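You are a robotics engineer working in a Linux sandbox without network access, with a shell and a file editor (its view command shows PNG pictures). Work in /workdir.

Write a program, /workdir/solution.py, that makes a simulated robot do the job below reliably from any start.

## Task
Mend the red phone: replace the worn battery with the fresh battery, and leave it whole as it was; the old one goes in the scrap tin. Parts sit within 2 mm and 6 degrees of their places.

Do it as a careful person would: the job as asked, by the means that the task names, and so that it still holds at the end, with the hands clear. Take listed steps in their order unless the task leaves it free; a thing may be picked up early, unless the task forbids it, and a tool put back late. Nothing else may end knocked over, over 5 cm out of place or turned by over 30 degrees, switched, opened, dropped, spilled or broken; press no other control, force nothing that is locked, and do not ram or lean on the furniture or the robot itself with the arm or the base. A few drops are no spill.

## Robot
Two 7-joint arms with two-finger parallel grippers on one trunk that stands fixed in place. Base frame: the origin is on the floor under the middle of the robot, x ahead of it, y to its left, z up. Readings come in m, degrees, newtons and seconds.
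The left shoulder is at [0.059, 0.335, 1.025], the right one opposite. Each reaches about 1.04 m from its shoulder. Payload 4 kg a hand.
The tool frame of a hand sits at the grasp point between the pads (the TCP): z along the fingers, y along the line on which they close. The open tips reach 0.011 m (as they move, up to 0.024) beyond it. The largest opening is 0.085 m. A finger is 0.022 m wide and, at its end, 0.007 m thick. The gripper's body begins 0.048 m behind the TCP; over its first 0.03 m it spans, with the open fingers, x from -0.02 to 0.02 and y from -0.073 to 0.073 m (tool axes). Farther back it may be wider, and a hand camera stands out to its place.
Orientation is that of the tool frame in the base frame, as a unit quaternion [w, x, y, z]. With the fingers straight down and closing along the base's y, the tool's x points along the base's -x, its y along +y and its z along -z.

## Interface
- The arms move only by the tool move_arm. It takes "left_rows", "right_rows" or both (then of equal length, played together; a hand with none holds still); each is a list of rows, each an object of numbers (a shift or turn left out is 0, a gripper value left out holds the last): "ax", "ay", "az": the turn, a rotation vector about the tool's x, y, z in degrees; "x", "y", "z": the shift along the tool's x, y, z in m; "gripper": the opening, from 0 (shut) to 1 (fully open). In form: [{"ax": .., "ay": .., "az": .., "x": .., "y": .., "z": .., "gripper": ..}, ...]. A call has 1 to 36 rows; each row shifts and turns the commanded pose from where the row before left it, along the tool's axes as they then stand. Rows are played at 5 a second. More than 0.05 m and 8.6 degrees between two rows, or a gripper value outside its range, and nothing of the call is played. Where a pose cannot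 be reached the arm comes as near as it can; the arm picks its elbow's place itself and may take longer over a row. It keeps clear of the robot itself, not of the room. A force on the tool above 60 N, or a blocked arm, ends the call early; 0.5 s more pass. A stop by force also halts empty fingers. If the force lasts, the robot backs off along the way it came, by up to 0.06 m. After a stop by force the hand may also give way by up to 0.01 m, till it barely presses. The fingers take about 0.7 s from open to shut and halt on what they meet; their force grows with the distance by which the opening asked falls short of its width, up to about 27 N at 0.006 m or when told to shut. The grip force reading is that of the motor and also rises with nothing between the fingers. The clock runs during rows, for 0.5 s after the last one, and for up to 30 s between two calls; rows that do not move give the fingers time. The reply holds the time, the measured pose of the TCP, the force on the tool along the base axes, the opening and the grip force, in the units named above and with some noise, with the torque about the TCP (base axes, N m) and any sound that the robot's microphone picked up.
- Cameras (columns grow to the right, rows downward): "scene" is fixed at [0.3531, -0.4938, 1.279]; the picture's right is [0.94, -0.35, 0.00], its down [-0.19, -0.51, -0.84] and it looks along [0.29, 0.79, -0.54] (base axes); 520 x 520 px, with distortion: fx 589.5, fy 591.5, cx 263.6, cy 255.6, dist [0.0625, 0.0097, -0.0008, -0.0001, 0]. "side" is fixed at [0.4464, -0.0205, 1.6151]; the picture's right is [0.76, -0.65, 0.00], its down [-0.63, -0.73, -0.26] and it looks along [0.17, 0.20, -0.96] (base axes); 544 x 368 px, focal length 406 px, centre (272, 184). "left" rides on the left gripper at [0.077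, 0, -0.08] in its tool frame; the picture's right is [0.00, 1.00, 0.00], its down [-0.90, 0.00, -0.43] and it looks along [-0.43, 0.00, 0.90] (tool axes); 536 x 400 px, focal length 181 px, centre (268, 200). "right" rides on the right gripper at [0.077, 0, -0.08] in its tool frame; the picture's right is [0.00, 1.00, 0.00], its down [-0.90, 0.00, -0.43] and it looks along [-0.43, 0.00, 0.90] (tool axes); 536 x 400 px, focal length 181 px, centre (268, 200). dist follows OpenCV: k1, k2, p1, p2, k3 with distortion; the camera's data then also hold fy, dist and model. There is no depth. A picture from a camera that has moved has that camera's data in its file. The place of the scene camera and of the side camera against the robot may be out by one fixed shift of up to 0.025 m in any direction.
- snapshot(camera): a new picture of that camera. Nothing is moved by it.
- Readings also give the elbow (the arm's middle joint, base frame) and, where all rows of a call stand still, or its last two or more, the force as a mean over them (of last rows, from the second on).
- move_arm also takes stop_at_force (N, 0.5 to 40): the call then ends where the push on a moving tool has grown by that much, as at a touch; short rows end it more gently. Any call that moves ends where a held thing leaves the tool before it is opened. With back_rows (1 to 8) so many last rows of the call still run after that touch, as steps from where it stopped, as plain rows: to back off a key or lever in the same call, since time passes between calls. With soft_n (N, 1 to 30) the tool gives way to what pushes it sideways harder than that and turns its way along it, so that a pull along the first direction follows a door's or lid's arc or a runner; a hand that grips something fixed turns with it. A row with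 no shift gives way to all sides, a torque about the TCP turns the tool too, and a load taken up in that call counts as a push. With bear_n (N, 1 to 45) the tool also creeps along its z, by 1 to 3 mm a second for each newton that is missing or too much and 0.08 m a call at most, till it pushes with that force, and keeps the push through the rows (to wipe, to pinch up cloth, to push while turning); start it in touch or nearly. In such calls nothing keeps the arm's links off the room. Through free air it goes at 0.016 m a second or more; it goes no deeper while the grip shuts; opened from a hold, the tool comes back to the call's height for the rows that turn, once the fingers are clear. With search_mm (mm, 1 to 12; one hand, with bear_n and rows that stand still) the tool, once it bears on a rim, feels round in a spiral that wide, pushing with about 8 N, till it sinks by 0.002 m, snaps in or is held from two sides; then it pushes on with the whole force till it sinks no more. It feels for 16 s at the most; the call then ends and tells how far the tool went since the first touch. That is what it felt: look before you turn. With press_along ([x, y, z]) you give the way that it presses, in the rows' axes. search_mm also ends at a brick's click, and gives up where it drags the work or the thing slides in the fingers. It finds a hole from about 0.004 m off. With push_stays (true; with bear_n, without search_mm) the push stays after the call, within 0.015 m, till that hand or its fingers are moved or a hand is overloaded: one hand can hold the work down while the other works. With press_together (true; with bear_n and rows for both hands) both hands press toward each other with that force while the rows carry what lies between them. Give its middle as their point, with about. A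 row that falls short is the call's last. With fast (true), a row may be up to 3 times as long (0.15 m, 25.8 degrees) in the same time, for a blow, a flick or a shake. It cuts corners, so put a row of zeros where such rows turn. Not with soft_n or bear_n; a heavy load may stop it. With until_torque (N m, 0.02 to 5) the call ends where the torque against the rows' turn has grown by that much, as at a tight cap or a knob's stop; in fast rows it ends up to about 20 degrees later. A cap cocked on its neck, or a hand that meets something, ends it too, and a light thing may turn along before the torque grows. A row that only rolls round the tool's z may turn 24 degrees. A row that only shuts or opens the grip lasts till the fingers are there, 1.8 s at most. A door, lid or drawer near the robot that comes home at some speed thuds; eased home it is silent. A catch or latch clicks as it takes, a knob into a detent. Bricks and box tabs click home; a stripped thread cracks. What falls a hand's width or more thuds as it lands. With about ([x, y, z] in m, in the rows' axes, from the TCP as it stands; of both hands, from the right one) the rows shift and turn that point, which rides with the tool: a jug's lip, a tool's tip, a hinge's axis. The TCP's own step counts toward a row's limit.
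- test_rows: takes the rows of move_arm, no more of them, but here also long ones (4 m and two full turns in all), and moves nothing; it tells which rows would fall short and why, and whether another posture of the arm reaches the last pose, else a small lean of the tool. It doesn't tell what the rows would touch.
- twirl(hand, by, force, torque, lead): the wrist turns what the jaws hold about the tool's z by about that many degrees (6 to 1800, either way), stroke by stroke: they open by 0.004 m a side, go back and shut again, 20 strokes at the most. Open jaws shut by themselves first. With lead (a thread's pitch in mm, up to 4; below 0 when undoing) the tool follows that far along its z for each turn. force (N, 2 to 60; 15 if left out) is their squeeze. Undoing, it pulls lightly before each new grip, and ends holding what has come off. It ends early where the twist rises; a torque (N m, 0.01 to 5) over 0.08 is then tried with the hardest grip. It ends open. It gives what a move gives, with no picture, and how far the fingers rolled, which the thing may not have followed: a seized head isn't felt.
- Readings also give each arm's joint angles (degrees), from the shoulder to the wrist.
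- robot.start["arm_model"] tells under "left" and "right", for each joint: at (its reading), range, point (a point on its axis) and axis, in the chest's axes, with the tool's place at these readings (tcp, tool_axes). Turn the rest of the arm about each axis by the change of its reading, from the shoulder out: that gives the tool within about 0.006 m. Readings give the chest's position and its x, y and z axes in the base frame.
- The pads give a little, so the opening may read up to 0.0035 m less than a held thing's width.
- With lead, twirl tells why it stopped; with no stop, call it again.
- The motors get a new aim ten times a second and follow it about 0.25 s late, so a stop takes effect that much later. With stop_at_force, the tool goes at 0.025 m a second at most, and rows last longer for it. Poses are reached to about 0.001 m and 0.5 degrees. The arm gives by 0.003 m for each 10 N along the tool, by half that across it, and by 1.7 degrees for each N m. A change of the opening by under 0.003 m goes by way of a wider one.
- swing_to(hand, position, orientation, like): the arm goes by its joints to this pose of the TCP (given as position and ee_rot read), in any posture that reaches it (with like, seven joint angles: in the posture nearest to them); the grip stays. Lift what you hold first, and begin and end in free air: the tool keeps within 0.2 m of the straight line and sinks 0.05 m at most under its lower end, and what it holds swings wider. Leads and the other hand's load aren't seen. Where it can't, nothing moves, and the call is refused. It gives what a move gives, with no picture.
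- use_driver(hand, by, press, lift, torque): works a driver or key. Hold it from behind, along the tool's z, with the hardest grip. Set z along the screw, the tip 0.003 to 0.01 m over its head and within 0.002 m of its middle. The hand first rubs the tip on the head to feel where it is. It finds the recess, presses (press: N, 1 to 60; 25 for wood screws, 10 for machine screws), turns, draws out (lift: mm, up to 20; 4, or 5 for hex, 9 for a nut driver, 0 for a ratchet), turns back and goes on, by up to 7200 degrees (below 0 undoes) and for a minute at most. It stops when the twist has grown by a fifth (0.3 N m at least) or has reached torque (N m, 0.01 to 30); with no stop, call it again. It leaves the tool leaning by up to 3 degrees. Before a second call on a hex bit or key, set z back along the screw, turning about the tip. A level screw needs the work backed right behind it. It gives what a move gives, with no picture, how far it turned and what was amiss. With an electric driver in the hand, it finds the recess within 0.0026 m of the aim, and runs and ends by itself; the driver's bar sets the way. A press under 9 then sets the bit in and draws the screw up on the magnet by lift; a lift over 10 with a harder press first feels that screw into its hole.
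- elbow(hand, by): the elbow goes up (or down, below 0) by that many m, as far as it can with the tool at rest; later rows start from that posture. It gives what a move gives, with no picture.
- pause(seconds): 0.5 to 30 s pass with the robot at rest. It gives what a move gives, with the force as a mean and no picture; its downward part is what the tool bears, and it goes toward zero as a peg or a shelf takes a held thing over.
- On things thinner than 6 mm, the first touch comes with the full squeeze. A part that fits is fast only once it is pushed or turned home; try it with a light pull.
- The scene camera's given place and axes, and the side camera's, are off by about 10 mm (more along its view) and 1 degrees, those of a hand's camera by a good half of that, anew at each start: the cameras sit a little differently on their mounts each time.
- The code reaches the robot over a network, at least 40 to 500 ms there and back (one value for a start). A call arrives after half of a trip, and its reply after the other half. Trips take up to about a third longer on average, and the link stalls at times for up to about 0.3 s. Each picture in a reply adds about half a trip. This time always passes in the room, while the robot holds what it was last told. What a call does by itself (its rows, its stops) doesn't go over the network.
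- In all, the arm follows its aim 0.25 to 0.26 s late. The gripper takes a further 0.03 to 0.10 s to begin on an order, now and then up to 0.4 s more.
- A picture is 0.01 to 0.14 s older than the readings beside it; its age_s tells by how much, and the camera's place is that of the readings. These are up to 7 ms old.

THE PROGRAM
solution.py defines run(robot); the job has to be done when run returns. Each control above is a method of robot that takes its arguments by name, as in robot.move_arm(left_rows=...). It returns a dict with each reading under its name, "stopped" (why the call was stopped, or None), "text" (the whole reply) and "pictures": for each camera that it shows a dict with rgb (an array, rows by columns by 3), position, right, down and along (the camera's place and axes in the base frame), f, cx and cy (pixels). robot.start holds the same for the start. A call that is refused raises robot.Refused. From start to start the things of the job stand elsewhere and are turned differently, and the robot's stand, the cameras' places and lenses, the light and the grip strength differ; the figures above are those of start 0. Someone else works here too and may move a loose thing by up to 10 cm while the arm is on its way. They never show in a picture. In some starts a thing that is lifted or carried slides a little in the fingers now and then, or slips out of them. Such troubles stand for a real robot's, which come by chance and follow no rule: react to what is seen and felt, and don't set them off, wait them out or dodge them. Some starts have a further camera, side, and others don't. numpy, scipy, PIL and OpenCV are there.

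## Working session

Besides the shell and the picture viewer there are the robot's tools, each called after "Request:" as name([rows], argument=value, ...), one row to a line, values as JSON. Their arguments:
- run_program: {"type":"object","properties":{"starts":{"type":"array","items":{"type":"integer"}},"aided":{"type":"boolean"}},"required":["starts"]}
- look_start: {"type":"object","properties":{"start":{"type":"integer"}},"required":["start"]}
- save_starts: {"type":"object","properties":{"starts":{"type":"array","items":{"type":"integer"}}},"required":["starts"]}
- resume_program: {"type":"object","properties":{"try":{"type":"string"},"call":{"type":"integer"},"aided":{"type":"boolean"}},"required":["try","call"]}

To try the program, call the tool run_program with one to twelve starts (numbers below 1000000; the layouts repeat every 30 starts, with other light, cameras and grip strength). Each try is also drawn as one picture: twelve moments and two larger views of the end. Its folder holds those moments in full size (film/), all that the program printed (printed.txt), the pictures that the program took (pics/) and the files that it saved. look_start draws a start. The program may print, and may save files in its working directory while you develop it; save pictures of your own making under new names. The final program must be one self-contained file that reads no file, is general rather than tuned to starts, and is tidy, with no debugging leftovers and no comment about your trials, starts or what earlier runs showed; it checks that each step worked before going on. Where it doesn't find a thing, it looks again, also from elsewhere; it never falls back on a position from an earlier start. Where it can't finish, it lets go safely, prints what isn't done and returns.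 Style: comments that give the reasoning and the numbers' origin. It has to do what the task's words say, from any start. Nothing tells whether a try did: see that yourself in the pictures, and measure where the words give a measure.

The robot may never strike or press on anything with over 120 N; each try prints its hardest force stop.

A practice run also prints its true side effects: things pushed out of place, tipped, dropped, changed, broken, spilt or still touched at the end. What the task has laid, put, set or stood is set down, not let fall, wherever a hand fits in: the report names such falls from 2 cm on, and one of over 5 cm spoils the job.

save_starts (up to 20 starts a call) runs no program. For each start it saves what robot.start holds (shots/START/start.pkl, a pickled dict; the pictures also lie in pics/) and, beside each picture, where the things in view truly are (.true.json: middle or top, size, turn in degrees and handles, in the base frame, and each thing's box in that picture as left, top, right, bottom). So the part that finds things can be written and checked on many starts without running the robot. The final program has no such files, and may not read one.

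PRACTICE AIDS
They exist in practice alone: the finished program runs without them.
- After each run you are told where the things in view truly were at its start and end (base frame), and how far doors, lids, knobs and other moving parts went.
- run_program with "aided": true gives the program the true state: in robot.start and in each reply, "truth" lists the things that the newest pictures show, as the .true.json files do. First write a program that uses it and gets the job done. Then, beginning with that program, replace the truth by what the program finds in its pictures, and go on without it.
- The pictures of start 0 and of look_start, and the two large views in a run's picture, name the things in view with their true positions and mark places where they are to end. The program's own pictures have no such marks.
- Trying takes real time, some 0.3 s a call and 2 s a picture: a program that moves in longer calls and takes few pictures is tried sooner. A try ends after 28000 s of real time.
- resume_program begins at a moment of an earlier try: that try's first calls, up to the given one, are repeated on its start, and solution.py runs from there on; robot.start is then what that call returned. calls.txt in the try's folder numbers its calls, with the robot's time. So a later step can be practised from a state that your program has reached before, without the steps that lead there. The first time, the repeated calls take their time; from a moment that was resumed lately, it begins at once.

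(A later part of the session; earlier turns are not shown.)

Request:
run_program(starts=[14,19,21,22,24,25,26,27], aided=true)

```text
start 14: the program ran to its end; ended at 771 s after 335 calls; force stops 0; side effects: none; picture: runs/021_start14/film.png
truly, at the start (base frame, m): red phone body middle [0.678, 0.15, 0.765], turned -90.0 degrees; fresh battery middle [0.665, 0.042, 0.754], turned -88.0 degrees; red back shell middle [0.678, 0.15, 0.768], turned -90.0 degrees; tin top [0.615, 0.275, 0.744], turned -94.0 degrees; scrap tin middle [0.615, 0.275, 0.755], turned -94.0 degrees; new screen middle [0.585, -0.064, 0.753], turned -90.0 degrees; door lever middle [0.339, 0.622, 1.021], turned to -0.0 degrees (shut 0.0, open 40.0); blue phone middle [0.585, -0.156, 0.756], turned -90.0 degrees; press parts mat middle [0.662, -0.11, 0.746], turned -90.0 degrees; battery mat middle [0.665, 0.042, 0.746], turned -88.0 degrees; red phone leaflet middle [0.861, 0.235, 0.885], turned -87.0 degrees
truly, at the end (base frame, m): red phone body middle [0.678, 0.15, 0.765], turned -90.0 degrees; fresh battery middle [0.671, 0.15, 0.766], turned -90.0 degrees; battery strap middle [0.644, 0.106, 0.758], turned -112.0 degrees; red back shell middle [0.533, 0.144, 0.744], turned 0.0 degrees; worn battery middle [0.614, 0.274, 0.746], turned -90.0 degrees; tin top [0.615, 0.275, 0.744], turned -94.0 degrees; scrap tin middle [0.615, 0.275, 0.755], turned -94.0 degrees; battery mat middle [0.663, 0.042, 0.746], turned -87.0 degrees; red phone leaflet middle [0.861, 0.235, 0.885], turned -87.0 degrees; new screen middle [0.585, -0.064, 0.753], turned -90.0 degrees; pressure plate middle [0.739, -0.064, 0.756], turned -90.0 degrees; press parts mat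 middle [0.662, -0.11, 0.746], turned -90.0 degrees; blue phone middle [0.585, -0.156, 0.756], turned -90.0 degrees; washer mat middle [0.673, -0.473, 0.746], turned -90.0 degrees; yellow rubber pad middle [0.739, -0.156, 0.754], turned -90.0 degrees
truly, parts that move: door lever turns from 0 (shut) to 40 (open) degrees: -0 at the start, -0 to -0 on the way, -0 at the end
Stopped: the strap is not to be seen. Not done: put on the strap; put on the back shell.

start 19: the program ran to its end; ended at 732 s after 389 calls; force stops 0; side effects: none; picture: runs/021_start19/film.png
truly, at the start (base frame, m): red phone body middle [0.678, 0.1, 0.765], turned -90.0 degrees; fresh battery middle [0.642, 0.002, 0.754], turned -100.0 degrees; red back shell middle [0.678, 0.1, 0.768], turned -90.0 degrees; tin top [0.649, 0.259, 0.744], turned -71.0 degrees; scrap tin middle [0.649, 0.259, 0.755], turned -71.0 degrees; new screen middle [0.585, -0.114, 0.753], turned -90.0 degrees; door lever middle [0.339, 0.572, 1.021], turned to -0.0 degrees (shut 0.0, open 40.0); blue phone middle [0.585, -0.206, 0.756], turned -90.0 degrees; battery mat middle [0.642, 0.002, 0.746], turned -100.0 degrees; press parts mat middle [0.662, -0.16, 0.746], turned -90.0 degrees; pressure plate middle [0.739, -0.114, 0.756], turned -90.0 degrees; red phone leaflet middle [0.878, 0.215, 0.885], turned -89.0 degrees; yellow rubber pad middle [0.739, -0.206, 0.754], turned -90.0 degrees
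truly, at the end (base frame, m): red phone body middle [0.678, 0.1, 0.765], turned -90.0 degrees; fresh battery middle [0.671, 0.1, 0.766], turned -90.0 degrees; red back shell middle [0.678, 0.1, 0.768], turned -90.0 degrees; worn battery middle [0.647, 0.259, 0.746], turned -90.0 degrees; tin top [0.649, 0.26, 0.744], turned -71.0 degrees; scrap tin middle [0.649, 0.26, 0.755], turned -71.0 degrees; battery mat middle [0.642, 0.002, 0.746], turned -100.0 degrees; new screen middle [0.585, -0.114, 0.753], turned -90.0 degrees; red phone leaflet middle [0.878, 0.215, 0.885], turned -89.0 degrees; blue phone middle [0.585, -0.206, 0.756], turned -90.0 degrees; pressure plate middle [0.739, -0.114, 0.756], turned -90.0 degrees; press parts mat middle [0.662, -0.16, 0.746], turned -90.0 degrees; yellow rubber pad middle [0.739, -0.206, 0.754], turned -90.0 degrees
truly, parts that move: door lever turns from 0 (shut) to 40 (open) degrees: -0 at the start, -0 to -0 on the way, -0 at the end
The phone is mended.

start 21: the program ran to its end; ended at 649 s after 240 calls; force stops 0; side effects: none; picture: runs/021_start21/film.png
truly, at the start (base frame, m): red phone body middle [0.678, 0.1, 0.765], turned -90.0 degrees; fresh battery middle [0.647, -0.01, 0.754], turned -93.0 degrees; red back shell middle [0.678, 0.1, 0.768], turned -90.0 degrees; tin top [0.654, 0.247, 0.744], turned -87.0 degrees; scrap tin middle [0.654, 0.247, 0.755], turned -87.0 degrees; new screen middle [0.585, -0.114, 0.753], turned -90.0 degrees; blue phone middle [0.585, -0.206, 0.756], turned -90.0 degrees; door lever middle [0.339, 0.572, 1.021], turned to -0.0 degrees (shut 0.0, open 40.0); red phone leaflet middle [0.868, 0.188, 0.885], turned -88.0 degrees; press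 parts mat middle [0.662, -0.16, 0.746], turned -90.0 degrees; battery mat middle [0.647, -0.01, 0.746], turned -93.0 degrees; pressure plate middle [0.739, -0.114, 0.756], turned -90.0 degrees; yellow rubber pad middle [0.739, -0.206, 0.754], turned -90.0 degrees
truly, at the end (base frame, m): red phone body middle [0.678, 0.1, 0.765], turned -90.0 degrees; fresh battery middle [0.647, -0.01, 0.754], turned -93.0 degrees; battery strap middle [0.677, 0.179, 0.743], turned 168.0 degrees; red back shell middle [0.53, 0.102, 0.744], turned 0.0 degrees; worn battery middle [0.671, 0.1, 0.766], turned -90.0 degrees; tin top [0.654, 0.247, 0.744], turned -87.0 degrees; scrap tin middle [0.654, 0.247, 0.755], turned -87.0 degrees; battery mat middle [0.647, -0.01, 0.746], turned -93.0 degrees; red phone leaflet middle [0.868, 0.188, 0.885], turned -88.0 degrees; new screen middle [0.585, -0.114, 0.753], turned -90.0 degrees; blue phone middle [0.585, -0.206, 0.756], turned -90.0 degrees; pressure plate middle [0.739, -0.114, 0.756], turned -90.0 degrees; press parts mat middle [0.662, -0.16, 0.746], turned -90.0 degrees; yellow rubber pad middle [0.739, -0.206, 0.754], turned -90.0 degrees
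truly, parts that move: door lever turns from 0 (shut) to 40 (open) degrees: -0 at the start, -0 to -0 on the way, -0 at the end
Stopped: the strap is not to be seen. Not done: take off the strap; put the worn battery in the scrap tin; put in the fresh battery; put on the strap; put on the back shell.

start 22: the program ran to its end; ended at 1330 s after 627 calls; force stops 0; side effects: none; picture: runs/021_start22/film.png
truly, at the start (base frame, m): red phone body middle [0.678, 0.1, 0.765], turned -90.0 degrees; fresh battery middle [0.673, -0.007, 0.754], turned -80.0 degrees; red back shell middle [0.678, 0.1, 0.768], turned -90.0 degrees; tin top [0.68, 0.257, 0.744], turned -63.0 degrees; scrap tin middle [0.68, 0.257, 0.755], turned -63.0 degrees; new screen middle [0.585, -0.114, 0.753], turned -90.0 degrees; door lever middle [0.339, 0.572, 1.021], turned to -0.0 degrees (shut 0.0, open 40.0); blue phone middle [0.585, -0.206, 0.756], turned -90.0 degrees; press parts mat middle [0.662, -0.16, 0.746], turned -90.0 degrees; red phone leaflet middle [0.864, 0.222, 0.885], turned -89.0 degrees; battery mat middle [0.673, -0.007, 0.746], turned -80.0 degrees; pressure plate middle [0.739, -0.114, 0.756], turned -90.0 degrees; yellow rubber pad middle [0.739, -0.206, 0.754], turned -90.0 degrees
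truly, at the end (base frame, m): red phone body middle [0.678, 0.1, 0.765], turned -90.0 degrees; fresh battery middle [0.671, 0.1, 0.766], turned -90.0 degrees; battery strap middle [0.622, 0.155, 0.746], turned -47.0 degrees; red back shell middle [0.527, 0.101, 0.744], turned 0.0 degrees; worn battery middle [0.679, 0.258, 0.746], turned -90.0 degrees; tin top [0.68, 0.258, 0.744], turned -63.0 degrees; scrap tin middle [0.68, 0.258, 0.755], turned -63.0 degrees; battery mat middle [0.673, -0.007, 0.746], turned -80.0 degrees; red phone leaflet middle [0.864, 0.222, 0.885], turned -89.0 degrees; new screen middle [0.585, -0.114, 0.753], turned -90.0 degrees; blue phone middle [0.585, -0.206, 0.756], turned -90.0 degrees; pressure plate middle [0.739, -0.114, 0.756], turned -90.0 degrees; press parts mat middle [0.662, -0.16, 0.746], turned -90.0 degrees; yellow rubber pad middle [0.739, -0.206, 0.754], turned -90.0 degrees
truly, parts that move: door lever turns from 0 (shut) to 40 (open) degrees: -0 at the start, -0 to -0 on the way, -0 at the end
Stopped: the strap is not to be seen. Not done: put on the strap; put on the back shell.

start 24: the program ran to its end; ended at 571 s after 302 calls; force stops 0; side effects: none; picture: runs/021_start24/film.png
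truly, at the start (base frame, m): red phone body middle [0.678, 0.1, 0.765], turned -90.0 degrees; fresh battery middle [0.623, 0.002, 0.754], turned -75.0 degrees; red back shell middle [0.678, 0.1, 0.768], turned -90.0 degrees; tin top [0.661, 0.266, 0.744], turned -120.0 degrees; blue phone middle [0.585, -0.206, 0.756], turned -90.0 degrees; new screen middle [0.585, -0.114, 0.753], turned -90.0 degrees; door lever middle [0.339, 0.572, 1.021], turned to -0.0 degrees (shut 0.0, open 40.0); press parts mat middle [0.662, -0.16, 0.746], turned -90.0 degrees; battery mat middle [0.623, 0.002, 0.746], turned -75.0 degrees; scrap tin middle [0.661, 0.266, 0.755], turned -120.0 degrees; pressure plate middle [0.739, -0.114, 0.756], turned -90.0 degrees; yellow rubber pad middle [0.739, -0.206, 0.754], turned -90.0 degrees; screen press leaflet middle [0.882, -0.345, 0.885], turned -90.0 degrees; red phone leaflet middle [0.87, 0.183, 0.885], turned -91.0 degrees
truly, at the end (base frame, m): red phone body middle [0.678, 0.1, 0.765], turned -90.0 degrees; fresh battery middle [0.623, 0.002, 0.754], turned -75.0 degrees; battery strap middle [0.651, 0.138, 0.758], turned -47.0 degrees; red back shell middle [0.53, 0.104, 0.744], turned 0.0 degrees; worn battery middle [0.671, 0.1, 0.767], turned -90.0 degrees; tin top [0.661, 0.266, 0.744], turned -120.0 degrees; scrap tin middle [0.661, 0.266, 0.755], turned -120.0 degrees; battery mat middle [0.623, 0.002, 0.746], turned -75.0 degrees; red phone leaflet middle [0.87, 0.183, 0.885], turned -91.0 degrees; new screen middle [0.585, -0.114, 0.753], turned -90.0 degrees; blue phone middle [0.585, -0.206, 0.756], turned -90.0 degrees; pressure plate middle [0.739, -0.114, 0.756], turned -90.0 degrees; press parts mat middle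 [0.662, -0.16, 0.746], turned -90.0 degrees; yellow rubber pad middle [0.739, -0.206, 0.754], turned -90.0 degrees
truly, parts that move: door lever turns from 0 (shut) to 40 (open) degrees: -0 at the start, -0 to -0 on the way, -0 at the end
Stopped: 12 goes failed. Not done: take off the strap; put the worn battery in the scrap tin; put in the fresh battery; put on the strap; put on the back shell.

start 25: the program ran to its end; ended at 1214 s after 524 calls; force stops 0; side effects: none; picture: runs/021_start25/film.png
truly, at the start (base frame, m): red phone body middle [0.678, 0.1, 0.765], turned -90.0 degrees; fresh battery middle [0.678, 0.014, 0.754], turned -91.0 degrees; red back shell middle [0.678, 0.1, 0.768], turned -90.0 degrees; tin top [0.69, 0.258, 0.744], turned -82.0 degrees; scrap tin middle [0.69, 0.258, 0.755], turned -82.0 degrees; new screen middle [0.585, -0.114, 0.753], turned -90.0 degrees; blue phone middle [0.585, -0.206, 0.756], turned -90.0 degrees; press parts mat middle [0.662, -0.16, 0.746], turned -90.0 degrees; red phone leaflet middle [0.862, 0.246, 0.885], turned -88.0 degrees; battery mat middle [0.678, 0.014, 0.746], turned -91.0 degrees; pressure plate middle [0.739, -0.114, 0.756], turned -90.0 degrees; yellow rubber pad middle [0.739, -0.206, 0.754], turned -90.0 degrees
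truly, at the end (base frame, m): red phone body middle [0.678, 0.1, 0.765], turned -90.0 degrees; fresh battery middle [0.677, 0.014, 0.754], turned -90.0 degrees; battery strap middle [0.678, 0.193, 0.743], turned 10.0 degrees; red back shell middle [0.527, 0.106, 0.744], turned -4.0 degrees; worn battery middle [0.649, 0.171, 0.747], turned -88.0 degrees; tin top [0.691, 0.259, 0.744], turned -83.0 degrees; scrap tin middle [0.691, 0.259, 0.755], turned -83.0 degrees; battery mat middle [0.677, 0.014, 0.746], turned -90.0 degrees; red phone leaflet middle [0.862, 0.246, 0.885], turned -88.0 degrees; new screen middle [0.585, -0.114, 0.753], turned -90.0 degrees; blue phone middle [0.585, -0.206, 0.756], turned -90.0 degrees; pressure plate middle [0.739, -0.114, 0.756], turned -90.0 degrees; press parts mat middle [0.662, -0.16, 0.746], turned -90.0 degrees; yellow rubber pad middle [0.739, -0.206, 0.754], turned -90.0 degrees
Stopped: 12 goes failed. Not done: put the worn battery in the scrap tin; put in the fresh battery; put on the strap; put on the back shell.

start 26: the program ran to its end; ended at 432 s after 217 calls; force stops 0; side effects: none; picture: runs/021_start26/film.png
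truly, at the start (base frame, m): red phone body middle [0.678, 0.15, 0.765], turned -90.0 degrees; fresh battery middle [0.691, 0.045, 0.754], turned -82.0 degrees; red back shell middle [0.678, 0.15, 0.768], turned -90.0 degrees; tin top [0.71, 0.298, 0.744], turned -85.0 degrees; new screen middle [0.585, -0.064, 0.753], turned -90.0 degrees; blue phone middle [0.585, -0.156, 0.756], turned -90.0 degrees; press parts mat middle [0.662, -0.11, 0.746], turned -90.0 degrees; pressure plate middle [0.739, -0.064, 0.756], turned -90.0 degrees; battery mat middle [0.691, 0.045, 0.746], turned -82.0 degrees; yellow rubber pad middle [0.739, -0.156, 0.754], turned -90.0 degrees; scrap tin middle [0.71, 0.298, 0.755], turned -85.0 degrees; screen press leaflet middle [0.882, -0.295, 0.885], turned -90.0 degrees
truly, at the end (base frame, m): red phone body middle [0.678, 0.15, 0.765], turned -90.0 degrees; fresh battery middle [0.671, 0.15, 0.766], turned -90.0 degrees; red back shell middle [0.678, 0.15, 0.768], turned -90.0 degrees; worn battery middle [0.709, 0.298, 0.746], turned -89.0 degrees; tin top [0.71, 0.298, 0.744], turned -85.0 degrees; scrap tin middle [0.71, 0.298, 0.755], turned -85.0 degrees; battery mat middle [0.691, 0.045, 0.746], turned -82.0 degrees; red phone leaflet middle [0.875, 0.209, 0.885], turned -91.0 degrees; new screen middle [0.585, -0.064, 0.753], turned -90.0 degrees; pressure plate middle [0.739, -0.064, 0.756], turned -90.0 degrees; blue phone middle [0.585, -0.156, 0.756], turned -90.0 degrees; press parts mat middle [0.662, -0.11, 0.746], turned -90.0 degrees; washer mat middle [0.673, -0.473, 0.746], turned -90.0 degrees; yellow rubber pad middle [0.739, -0.156, 0.754], turned -90.0 degrees
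The phone is mended.

start 27: the program ran to its end; ended at 703 s after 356 calls; force stops 0; side effects: none; picture: runs/021_start27/film.png
truly, at the start (base frame, m): red phone body middle [0.728, 0.15, 0.765], turned -90.0 degrees; fresh battery middle [0.654, 0.053, 0.754], turned -91.0 degrees; red back shell middle [0.728, 0.15, 0.768], turned -90.0 degrees; tin top [0.656, 0.313, 0.744], turned -81.0 degrees; blue phone middle [0.635, -0.156, 0.756], turned -90.0 degrees; new screen middle [0.635, -0.064, 0.753], turned -90.0 degrees; press parts mat middle [0.712, -0.11, 0.746], turned -90.0 degrees; battery mat middle [0.654, 0.053, 0.746], turned -91.0 degrees; scrap tin middle [0.656, 0.313, 0.755], turned -81.0 degrees; yellow rubber pad middle [0.789, -0.156, 0.754], turned -90.0 degrees; pressure plate middle [0.789, -0.064, 0.756], turned -90.0 degrees
truly, at the end (base frame, m): red phone body middle [0.728, 0.15, 0.765], turned -90.0 degrees; fresh battery middle [0.721, 0.15, 0.766], turned -90.0 degrees; red back shell middle [0.728, 0.15, 0.768], turned -90.0 degrees; worn battery middle [0.656, 0.315, 0.746], turned -87.0 degrees; tin top [0.656, 0.313, 0.744], turned -81.0 degrees; scrap tin middle [0.656, 0.313, 0.755], turned -81.0 degrees; battery mat middle [0.654, 0.053, 0.746], turned -91.0 degrees; red phone leaflet middle [0.913, 0.286, 0.885], turned -88.0 degrees; new screen middle [0.635, -0.064, 0.753], turned -90.0 degrees; pressure plate middle [0.789, -0.064, 0.756], turned -90.0 degrees; press parts mat middle [0.712, -0.11, 0.746], turned -90.0 degrees; blue phone middle [0.635, -0.156, 0.756], turned -90.0 degrees; yellow rubber pad middle [0.789, -0.156, 0.754], turned -90.0 degrees
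The phone is mended.
```

```bash
cd /workdir/runs; for s in 14 19 21 22 24 25 26 27; do echo "=== $s"; grep -E "DROP|PRINT|left the tool" 021_start$s/log.txt | cut -c1-190; done
```

```text
=== 14
  85.0 #43 DROP back shell at [0.6045, 0.1467, 0.8004] [([0.628, 0.145, 0.77], -59.0, 9)]
  89.4 #44 PRINT To take off the back shell: the back shell slipped from the fingers.
 119.3 #61 DROP back shell at [0.5537, 0.1449, 0.803] [([0.568, 0.14, 0.755], -23.0, 24)]
 123.6 #62 PRINT To take off the back shell: the back shell slipped from the fingers.
 152.9 #75 PRINT To take off the back shell: the fingers found no room round the back shell.
 184.0 #89 PRINT To take off the back shell: the fingers found no room round the back shell.
 215.4 #103 PRINT To take off the back shell: the fingers found no room round the back shell.
 291.3 #145 DROP strap at [0.6347, 0.1165, 0.8014] [([0.658, 0.113, 0.757], -80.0, 34)]
 295.0 #146 PRINT To take off the strap: the strap slipped from the fingers.
 352.0 #175 DROP strap at [0.6605, 0.0973, 0.8058] [([0.658, 0.114, 0.758], -77.0, 34)]
 355.1 #176 PRINT To take off the strap: the strap slipped from the fingers.
 422.1 #207 DROP strap at [0.5774, 0.0511, 0.8059] [([0.578, 0.06, 0.743], 9.0, 0)]
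 427.5 #208 PRINT To take off the strap: the strap slipped from the fingers.
 569.4 #287 DROP strap at [0.6574, 0.1367, 0.8048] [([0.644, 0.106, 0.758], -112.0, 146)]
 574.5 #288 PRINT To put on the strap: the strap slipped from the fingers.
 755.5 #315 PRINT Stopped: the strap is not to be seen. Not done: put on the strap; put on the back shell.
=== 19
 123.2 #65 DROP strap at [0.6782, 0.1682, 0.8032] [([0.679, 0.164, 0.743], 1.0, 0)]
 128.7 #66 PRINT To take off the strap: the strap slipped from the fingers.
 172.8 #89 DROP worn battery at [0.6555, 0.2045, 0.8027] [([0.663, 0.154, 0.748], -91.0, 0)]
 176.5 #90 PRINT To put the worn battery in the scrap tin: the worn battery slipped from the fingers.
 238.7 #119 DROP worn battery at [0.5509, 0.207, 0.8003] [([0.564, 0.2, 0.742], -13.0, 0)]
 243.8 #120 PRINT To put the worn battery in the scrap tin: the worn battery slipped from the fingers.
 329.1 #163 DROP fresh battery at [0.671, 0.0999, 0.8026] [([0.657, 0.047, 0.748], -89.0, 3)]
 333.2 #164 PRINT To put in the fresh battery: the fresh battery slipped from the fingers.
 390.1 #191 DROP fresh battery at [0.6184, 0.1021, 0.8029] [([0.65, 0.059, 0.759], -96.0, 40)]
 394.3 #192 PRINT To put in the fresh battery: the fresh battery slipped from the fingers.
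 448.0 #213 DROP fresh battery at [0.6381, 0.0721, 0.8182] [([0.652, 0.054, 0.757], -85.0, 31)]
 451.4 #214 PRINT To put in the fresh battery: the fresh battery slipped from the fingers.
 510.2 #237 DROP fresh battery at [0.5819, 0.1465, 0.8071] [([0.581, 0.155, 0.747], -12.0, 9)]
 515.1 #238 PRINT To put in the fresh battery: the fresh battery slipped from the fingers.
 591.0 #282 DROP strap at [0.6765, 0.1542, 0.8004] [([0.678, 0.165, 0.743], 0.0, 0)]
 594.5 #283 PRINT To put on the strap: the strap slipped from the fingers.
 670.3 #327 DROP back shell at [0.5619, 0.0983, 0.8002] [([0.538, 0.1, 0.744], -2.0, 0)]
 673.8 #328 PRINT To put on the back shell: the back shell slipped from the fingers.
 728.5 #360 PRINT The phone is mended.
=== 21
  78.4 #39 DROP back shell at [0.5428, 0.0993, 0.8001] [([0.565, 0.1, 0.755], -22.0, 24)]
  84.1 #40 PRINT To take off the back shell: the back shell slipped from the fingers.
 114.8 #53 PRINT To take off the back shell: the fingers found no room round the back shell.
 147.0 #67 PRINT To take off the back shell: the fingers found no room round the back shell.
 179.6 #81 PRINT To take off the back shell: the fingers found no room round the back shell.
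 211.9 #95 PRINT To take off the back shell: the fingers found no room round the back shell.
 244.6 #109 PRINT To take off the back shell: the fingers found no room round the back shell.
 324.8 #151 DROP strap at [0.6746, 0.1334, 0.8025] [([0.67, 0.135, 0.758], -89.0, 35)]
 329.3 #152 PRINT To take off the strap: the strap slipped from the fingers.
 382.7 #172 PRINT To take off the strap: the strap has moved.
 434.7 #198 DROP strap at [0.6449, 0.166, 0.7663] [([0.647, 0.166, 0.743], 0.0, 0)]
 438.3 #199 PRINT To take off the strap: the place for the strap does not feel as it looked.
 633.7 #229 PRINT Stopped: the strap is not to be seen. Not done: take off the strap; put the worn battery in the scrap tin; put in the fresh battery; put on the strap; put on the back shell
=== 22
 160.0 #85 DROP worn battery at [0.6749, 0.2042, 0.8018] [([0.675, 0.155, 0.746], -88.0, 9)]
 163.9 #86 PRINT To put the worn battery in the scrap tin: the worn battery slipped from the fingers.
 229.1 #116 DROP worn battery at [0.6359, 0.0898, 0.8033] [([0.649, 0.115, 0.769], -64.0, 6)]
 233.0 #117 PRINT To put the worn battery in the scrap tin: the worn battery slipped from the fingers.
 264.1 #132 DROP worn battery at [0.6665, 0.2006, 0.8049] [([0.655, 0.157, 0.746], -75.0, 8)]
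 267.8 #133 PRINT To put the worn battery in the scrap tin: the worn battery slipped from the fingers.
 368.7 #182 DROP worn battery at [0.6007, 0.0512, 0.8028] [([0.591, 0.014, 0.742], -19.0, 0)]
 372.5 #183 PRINT To put the worn battery in the scrap tin: the worn battery slipped from the fingers.
 485.3 #238 DROP worn battery at [0.6285, 0.1255, 0.8028] [([0.58, 0.108, 0.748], 180.0, 13)]
 490.8 #239 PRINT To put the worn battery in the scrap tin: the worn battery slipped from the fingers.
 553.4 #267 DROP worn battery at [0.574, 0.0528, 0.803] [([0.579, 0.056, 0.75], -133.0, 11)]
 558.7 #268 PRINT To put the worn battery in the scrap tin: the worn battery slipped from the fingers.
 630.4 #299 DROP worn battery at [0.5807, 0.0529, 0.7955] [([0.58, 0.054, 0.75], -134.0, 11)]
 633.6 #300 PRINT To put the worn battery in the scrap tin: the worn battery slipped from the fingers.
 737.6 #350 DROP worn battery at [0.6, 0.0506, 0.8029] [([0.587, 0.014, 0.742], -9.0, 0)]
 741.3 #351 PRINT To put the worn battery in the scrap tin: the worn battery slipped from the fingers.
 854.6 #406 DROP worn battery at [0.5981, 0.0462, 0.8031] [([0.587, 0.023, 0.748], 114.0, 10)]
 858.6 #407 PRINT To put the worn battery in the scrap tin: the worn battery slipped from the fingers.
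 896.9 #423 DROP worn battery at [0.5875, 0.0197, 0.7728] [([0.586, 0.027, 0.748], 113.0, 10)]
 900.4 #424 PRINT To put the worn battery in the scrap tin: the worn battery slipped from the fingers.
 988.1 #466 DROP fresh battery at [0.6709, 0.1009, 0.8013] [([0.67, 0.051, 0.757], -88.0, 28)]
 992.1 #467 PRINT To put in the fresh battery: the fresh battery slipped from the fingers.
1148.9 #545 DROP strap at [0.6321, 0.1391, 0.8016] [([0.622, 0.155, 0.746], -47.0, 7)]
1153.5 #546 PRINT To put on the strap: the strap slipped from the fingers.
1314.9 #589 PRINT Stopped: the strap is not to be seen. Not done: put on the strap; put on the back shell.
=== 24
 115.5 #63 DROP strap at [0.6483, 0.135, 0.8007] [([0.651, 0.138, 0.758], -47.0, 35)]
 120.0 #64 PRINT To take off the strap: the strap slipped from the fingers.
 153.2 #80 PRINT To take off the strap: the strap has moved.
 190.1 #97 PRINT To take off the strap: the strap has moved.
 217.1 #110 PRINT To take off the strap: the strap has moved.
 258.5 #133 PRINT To take off the strap: the strap has moved.
 302.7 #155 PRINT To take off the strap: the strap has moved.
 346.3 #177 PRINT To take off the strap: the strap has moved.
 387.8 #200 PRINT To take off the strap: the strap has moved.
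 444.6 #233 PRINT To take off the strap: the strap has moved.
 484.1 #255 PRINT To take off the strap: the strap has moved.
 525.5 #278 PRINT To take off the strap: the strap has moved.
 562.3 #295 PRINT To take off the strap: the strap has moved.
 565.6 #297 PRINT Stopped: 12 goes failed. Not done: take off the strap; put the worn battery in the scrap tin; put in the fresh battery; put on the strap; put on the back shell.
=== 25
 136.2 #60 DROP strap at [0.6711, 0.0994, 0.795] [([0.671, 0.1, 0.768], -89.0, 0)]
 141.2 #61 PRINT To take off the strap: the strap slipped from the fingers.
 229.3 #103 DROP worn battery at [0.6802, 0.1794, 0.8024] [([0.682, 0.15, 0.755], -81.0, 29)]
 234.0 #104 PRINT To put the worn battery in the scrap tin: the worn battery slipped from the fingers.
 360.3 #155 DROP worn battery at [0.6033, 0.0436, 0.8023] [([0.581, -0.011, 0.742], -90.0, 0)]
 364.8 #156 PRINT To put the worn battery in the scrap tin: the worn battery slipped from the fingers.
 410.0 #175 DROP worn battery at [0.6796, 0.2295, 0.8035] [([0.664, 0.176, 0.747], -80.0, 12)]
 416.1 #176 PRINT To put the worn battery in the scrap tin: the worn battery slipped from the fingers.
 479.3 #202 DROP worn battery at [0.6408, 0.1216, 0.8043] [([0.663, 0.174, 0.747], -81.0, 11)]
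 483.9 #203 PRINT To put the worn battery in the scrap tin: the worn battery slipped from the fingers.
 601.3 #252 DROP worn battery at [0.6563, 0.1797, 0.8019] [([0.633, 0.122, 0.77], -90.0, 0)]
 606.8 #253 PRINT To put the worn battery in the scrap tin: the worn battery slipped from the fingers.
 649.6 #272 DROP worn battery at [0.6556, 0.178, 0.8032] [([0.633, 0.123, 0.77], -90.0, 0)]
 654.1 #273 PRINT To put the worn battery in the scrap tin: the worn battery slipped from the fingers.
 697.2 #292 DROP worn battery at [0.6671, 0.2032, 0.8037] [([0.641, 0.155, 0.746], -102.0, 8)]
 701.9 #293 PRINT To put the worn battery in the scrap tin: the worn battery slipped from the fingers.
 781.7 #326 PRINT To put the worn battery in the scrap tin: the place for the worn battery does not feel as it looked.
 784.0 #327 DROP worn battery at [0.6271, 0.111, 0.8059] [([0.598, 0.034, 0.744], -88.0, 4)]
 914.1 #376       move_arm ['stopped in row 7 (left hand): the held thing left the tool; the commanded pose is now the '] [0.5992, 0.0246, 0.7652] [0.5, -0.3, 2.4] 0.0519
 914.1 #376 PRINT To put the worn battery in the scrap tin: the fingers missed the worn battery.
1092.4 #447 PRINT To put the worn battery in the scrap tin: the fingers found no room round the worn battery.
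1131.1 #465 DROP worn battery at [0.6794, 0.2363, 0.8029] [([0.649, 0.182, 0.757], -82.0, 42)]
1138.6 #466 PRINT To put the worn battery in the scrap tin: the worn battery slipped from the fingers.
1202.2 #487 DROP worn battery at [0.6506, 0.1749, 0.8081] [([0.649, 0.171, 0.747], -88.0, 11)]
1206.3 #488 PRINT To put the worn battery in the scrap tin: the worn battery slipped from the fingers.
1208.7 #489 PRINT Stopped: 12 goes failed. Not done: put the worn battery in the scrap tin; put in the fresh battery; put on the strap; put on the back shell.
=== 26
 304.5 #147 DROP strap at [0.6435, 0.2, 0.8005] [([0.622, 0.246, 0.743], -90.0, 0)]
 308.5 #148 PRINT To put on the strap: the strap slipped from the fingers.
 428.0 #212 PRINT The phone is mended.
=== 27
  79.8 #39 DROP back shell at [0.6075, 0.1667, 0.8015] [([0.63, 0.169, 0.755], -26.0, 24)]
  85.0 #40 PRINT To take off the back shell: the back shell slipped from the fingers.
 122.9 #57 PRINT To take off the back shell: the fingers found no room round the back shell.
 294.6 #147 DROP fresh battery at [0.7209, 0.1494, 0.8028] [([0.706, 0.11, 0.758], -92.0, 42)]
 298.8 #148 PRINT To put in the fresh battery: the fresh battery slipped from the fingers.
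 397.0 #180       move_arm ['stopped in row 7 (left hand): the held thing left the tool; the commanded pose is now the '] [0.7076, 0.1037, 0.8198] [-0.1, -0.2, 0.6] 0.0519
 397.0 #180 PRINT To put in the fresh battery: the fresh battery slipped from the fingers.
 499.7 #231 DROP fresh battery at [0.7177, 0.1496, 0.7976] [([0.721, 0.15, 0.767], -90.0, 0)]
 503.6 #232 PRINT To put in the fresh battery: the fresh battery slipped from the fingers.
 526.3 #244       move_arm ['stopped in row 9 (left hand): the held thing left the tool; the commanded pose is now the '] [0.7202, 0.1501, 0.7975] [0.5, -0.4, -0.1] 0.037
 526.3 #244 PRINT To put in the fresh battery: the fresh battery slipped from the fingers.
 699.3 #345 PRINT The phone is mended.
```

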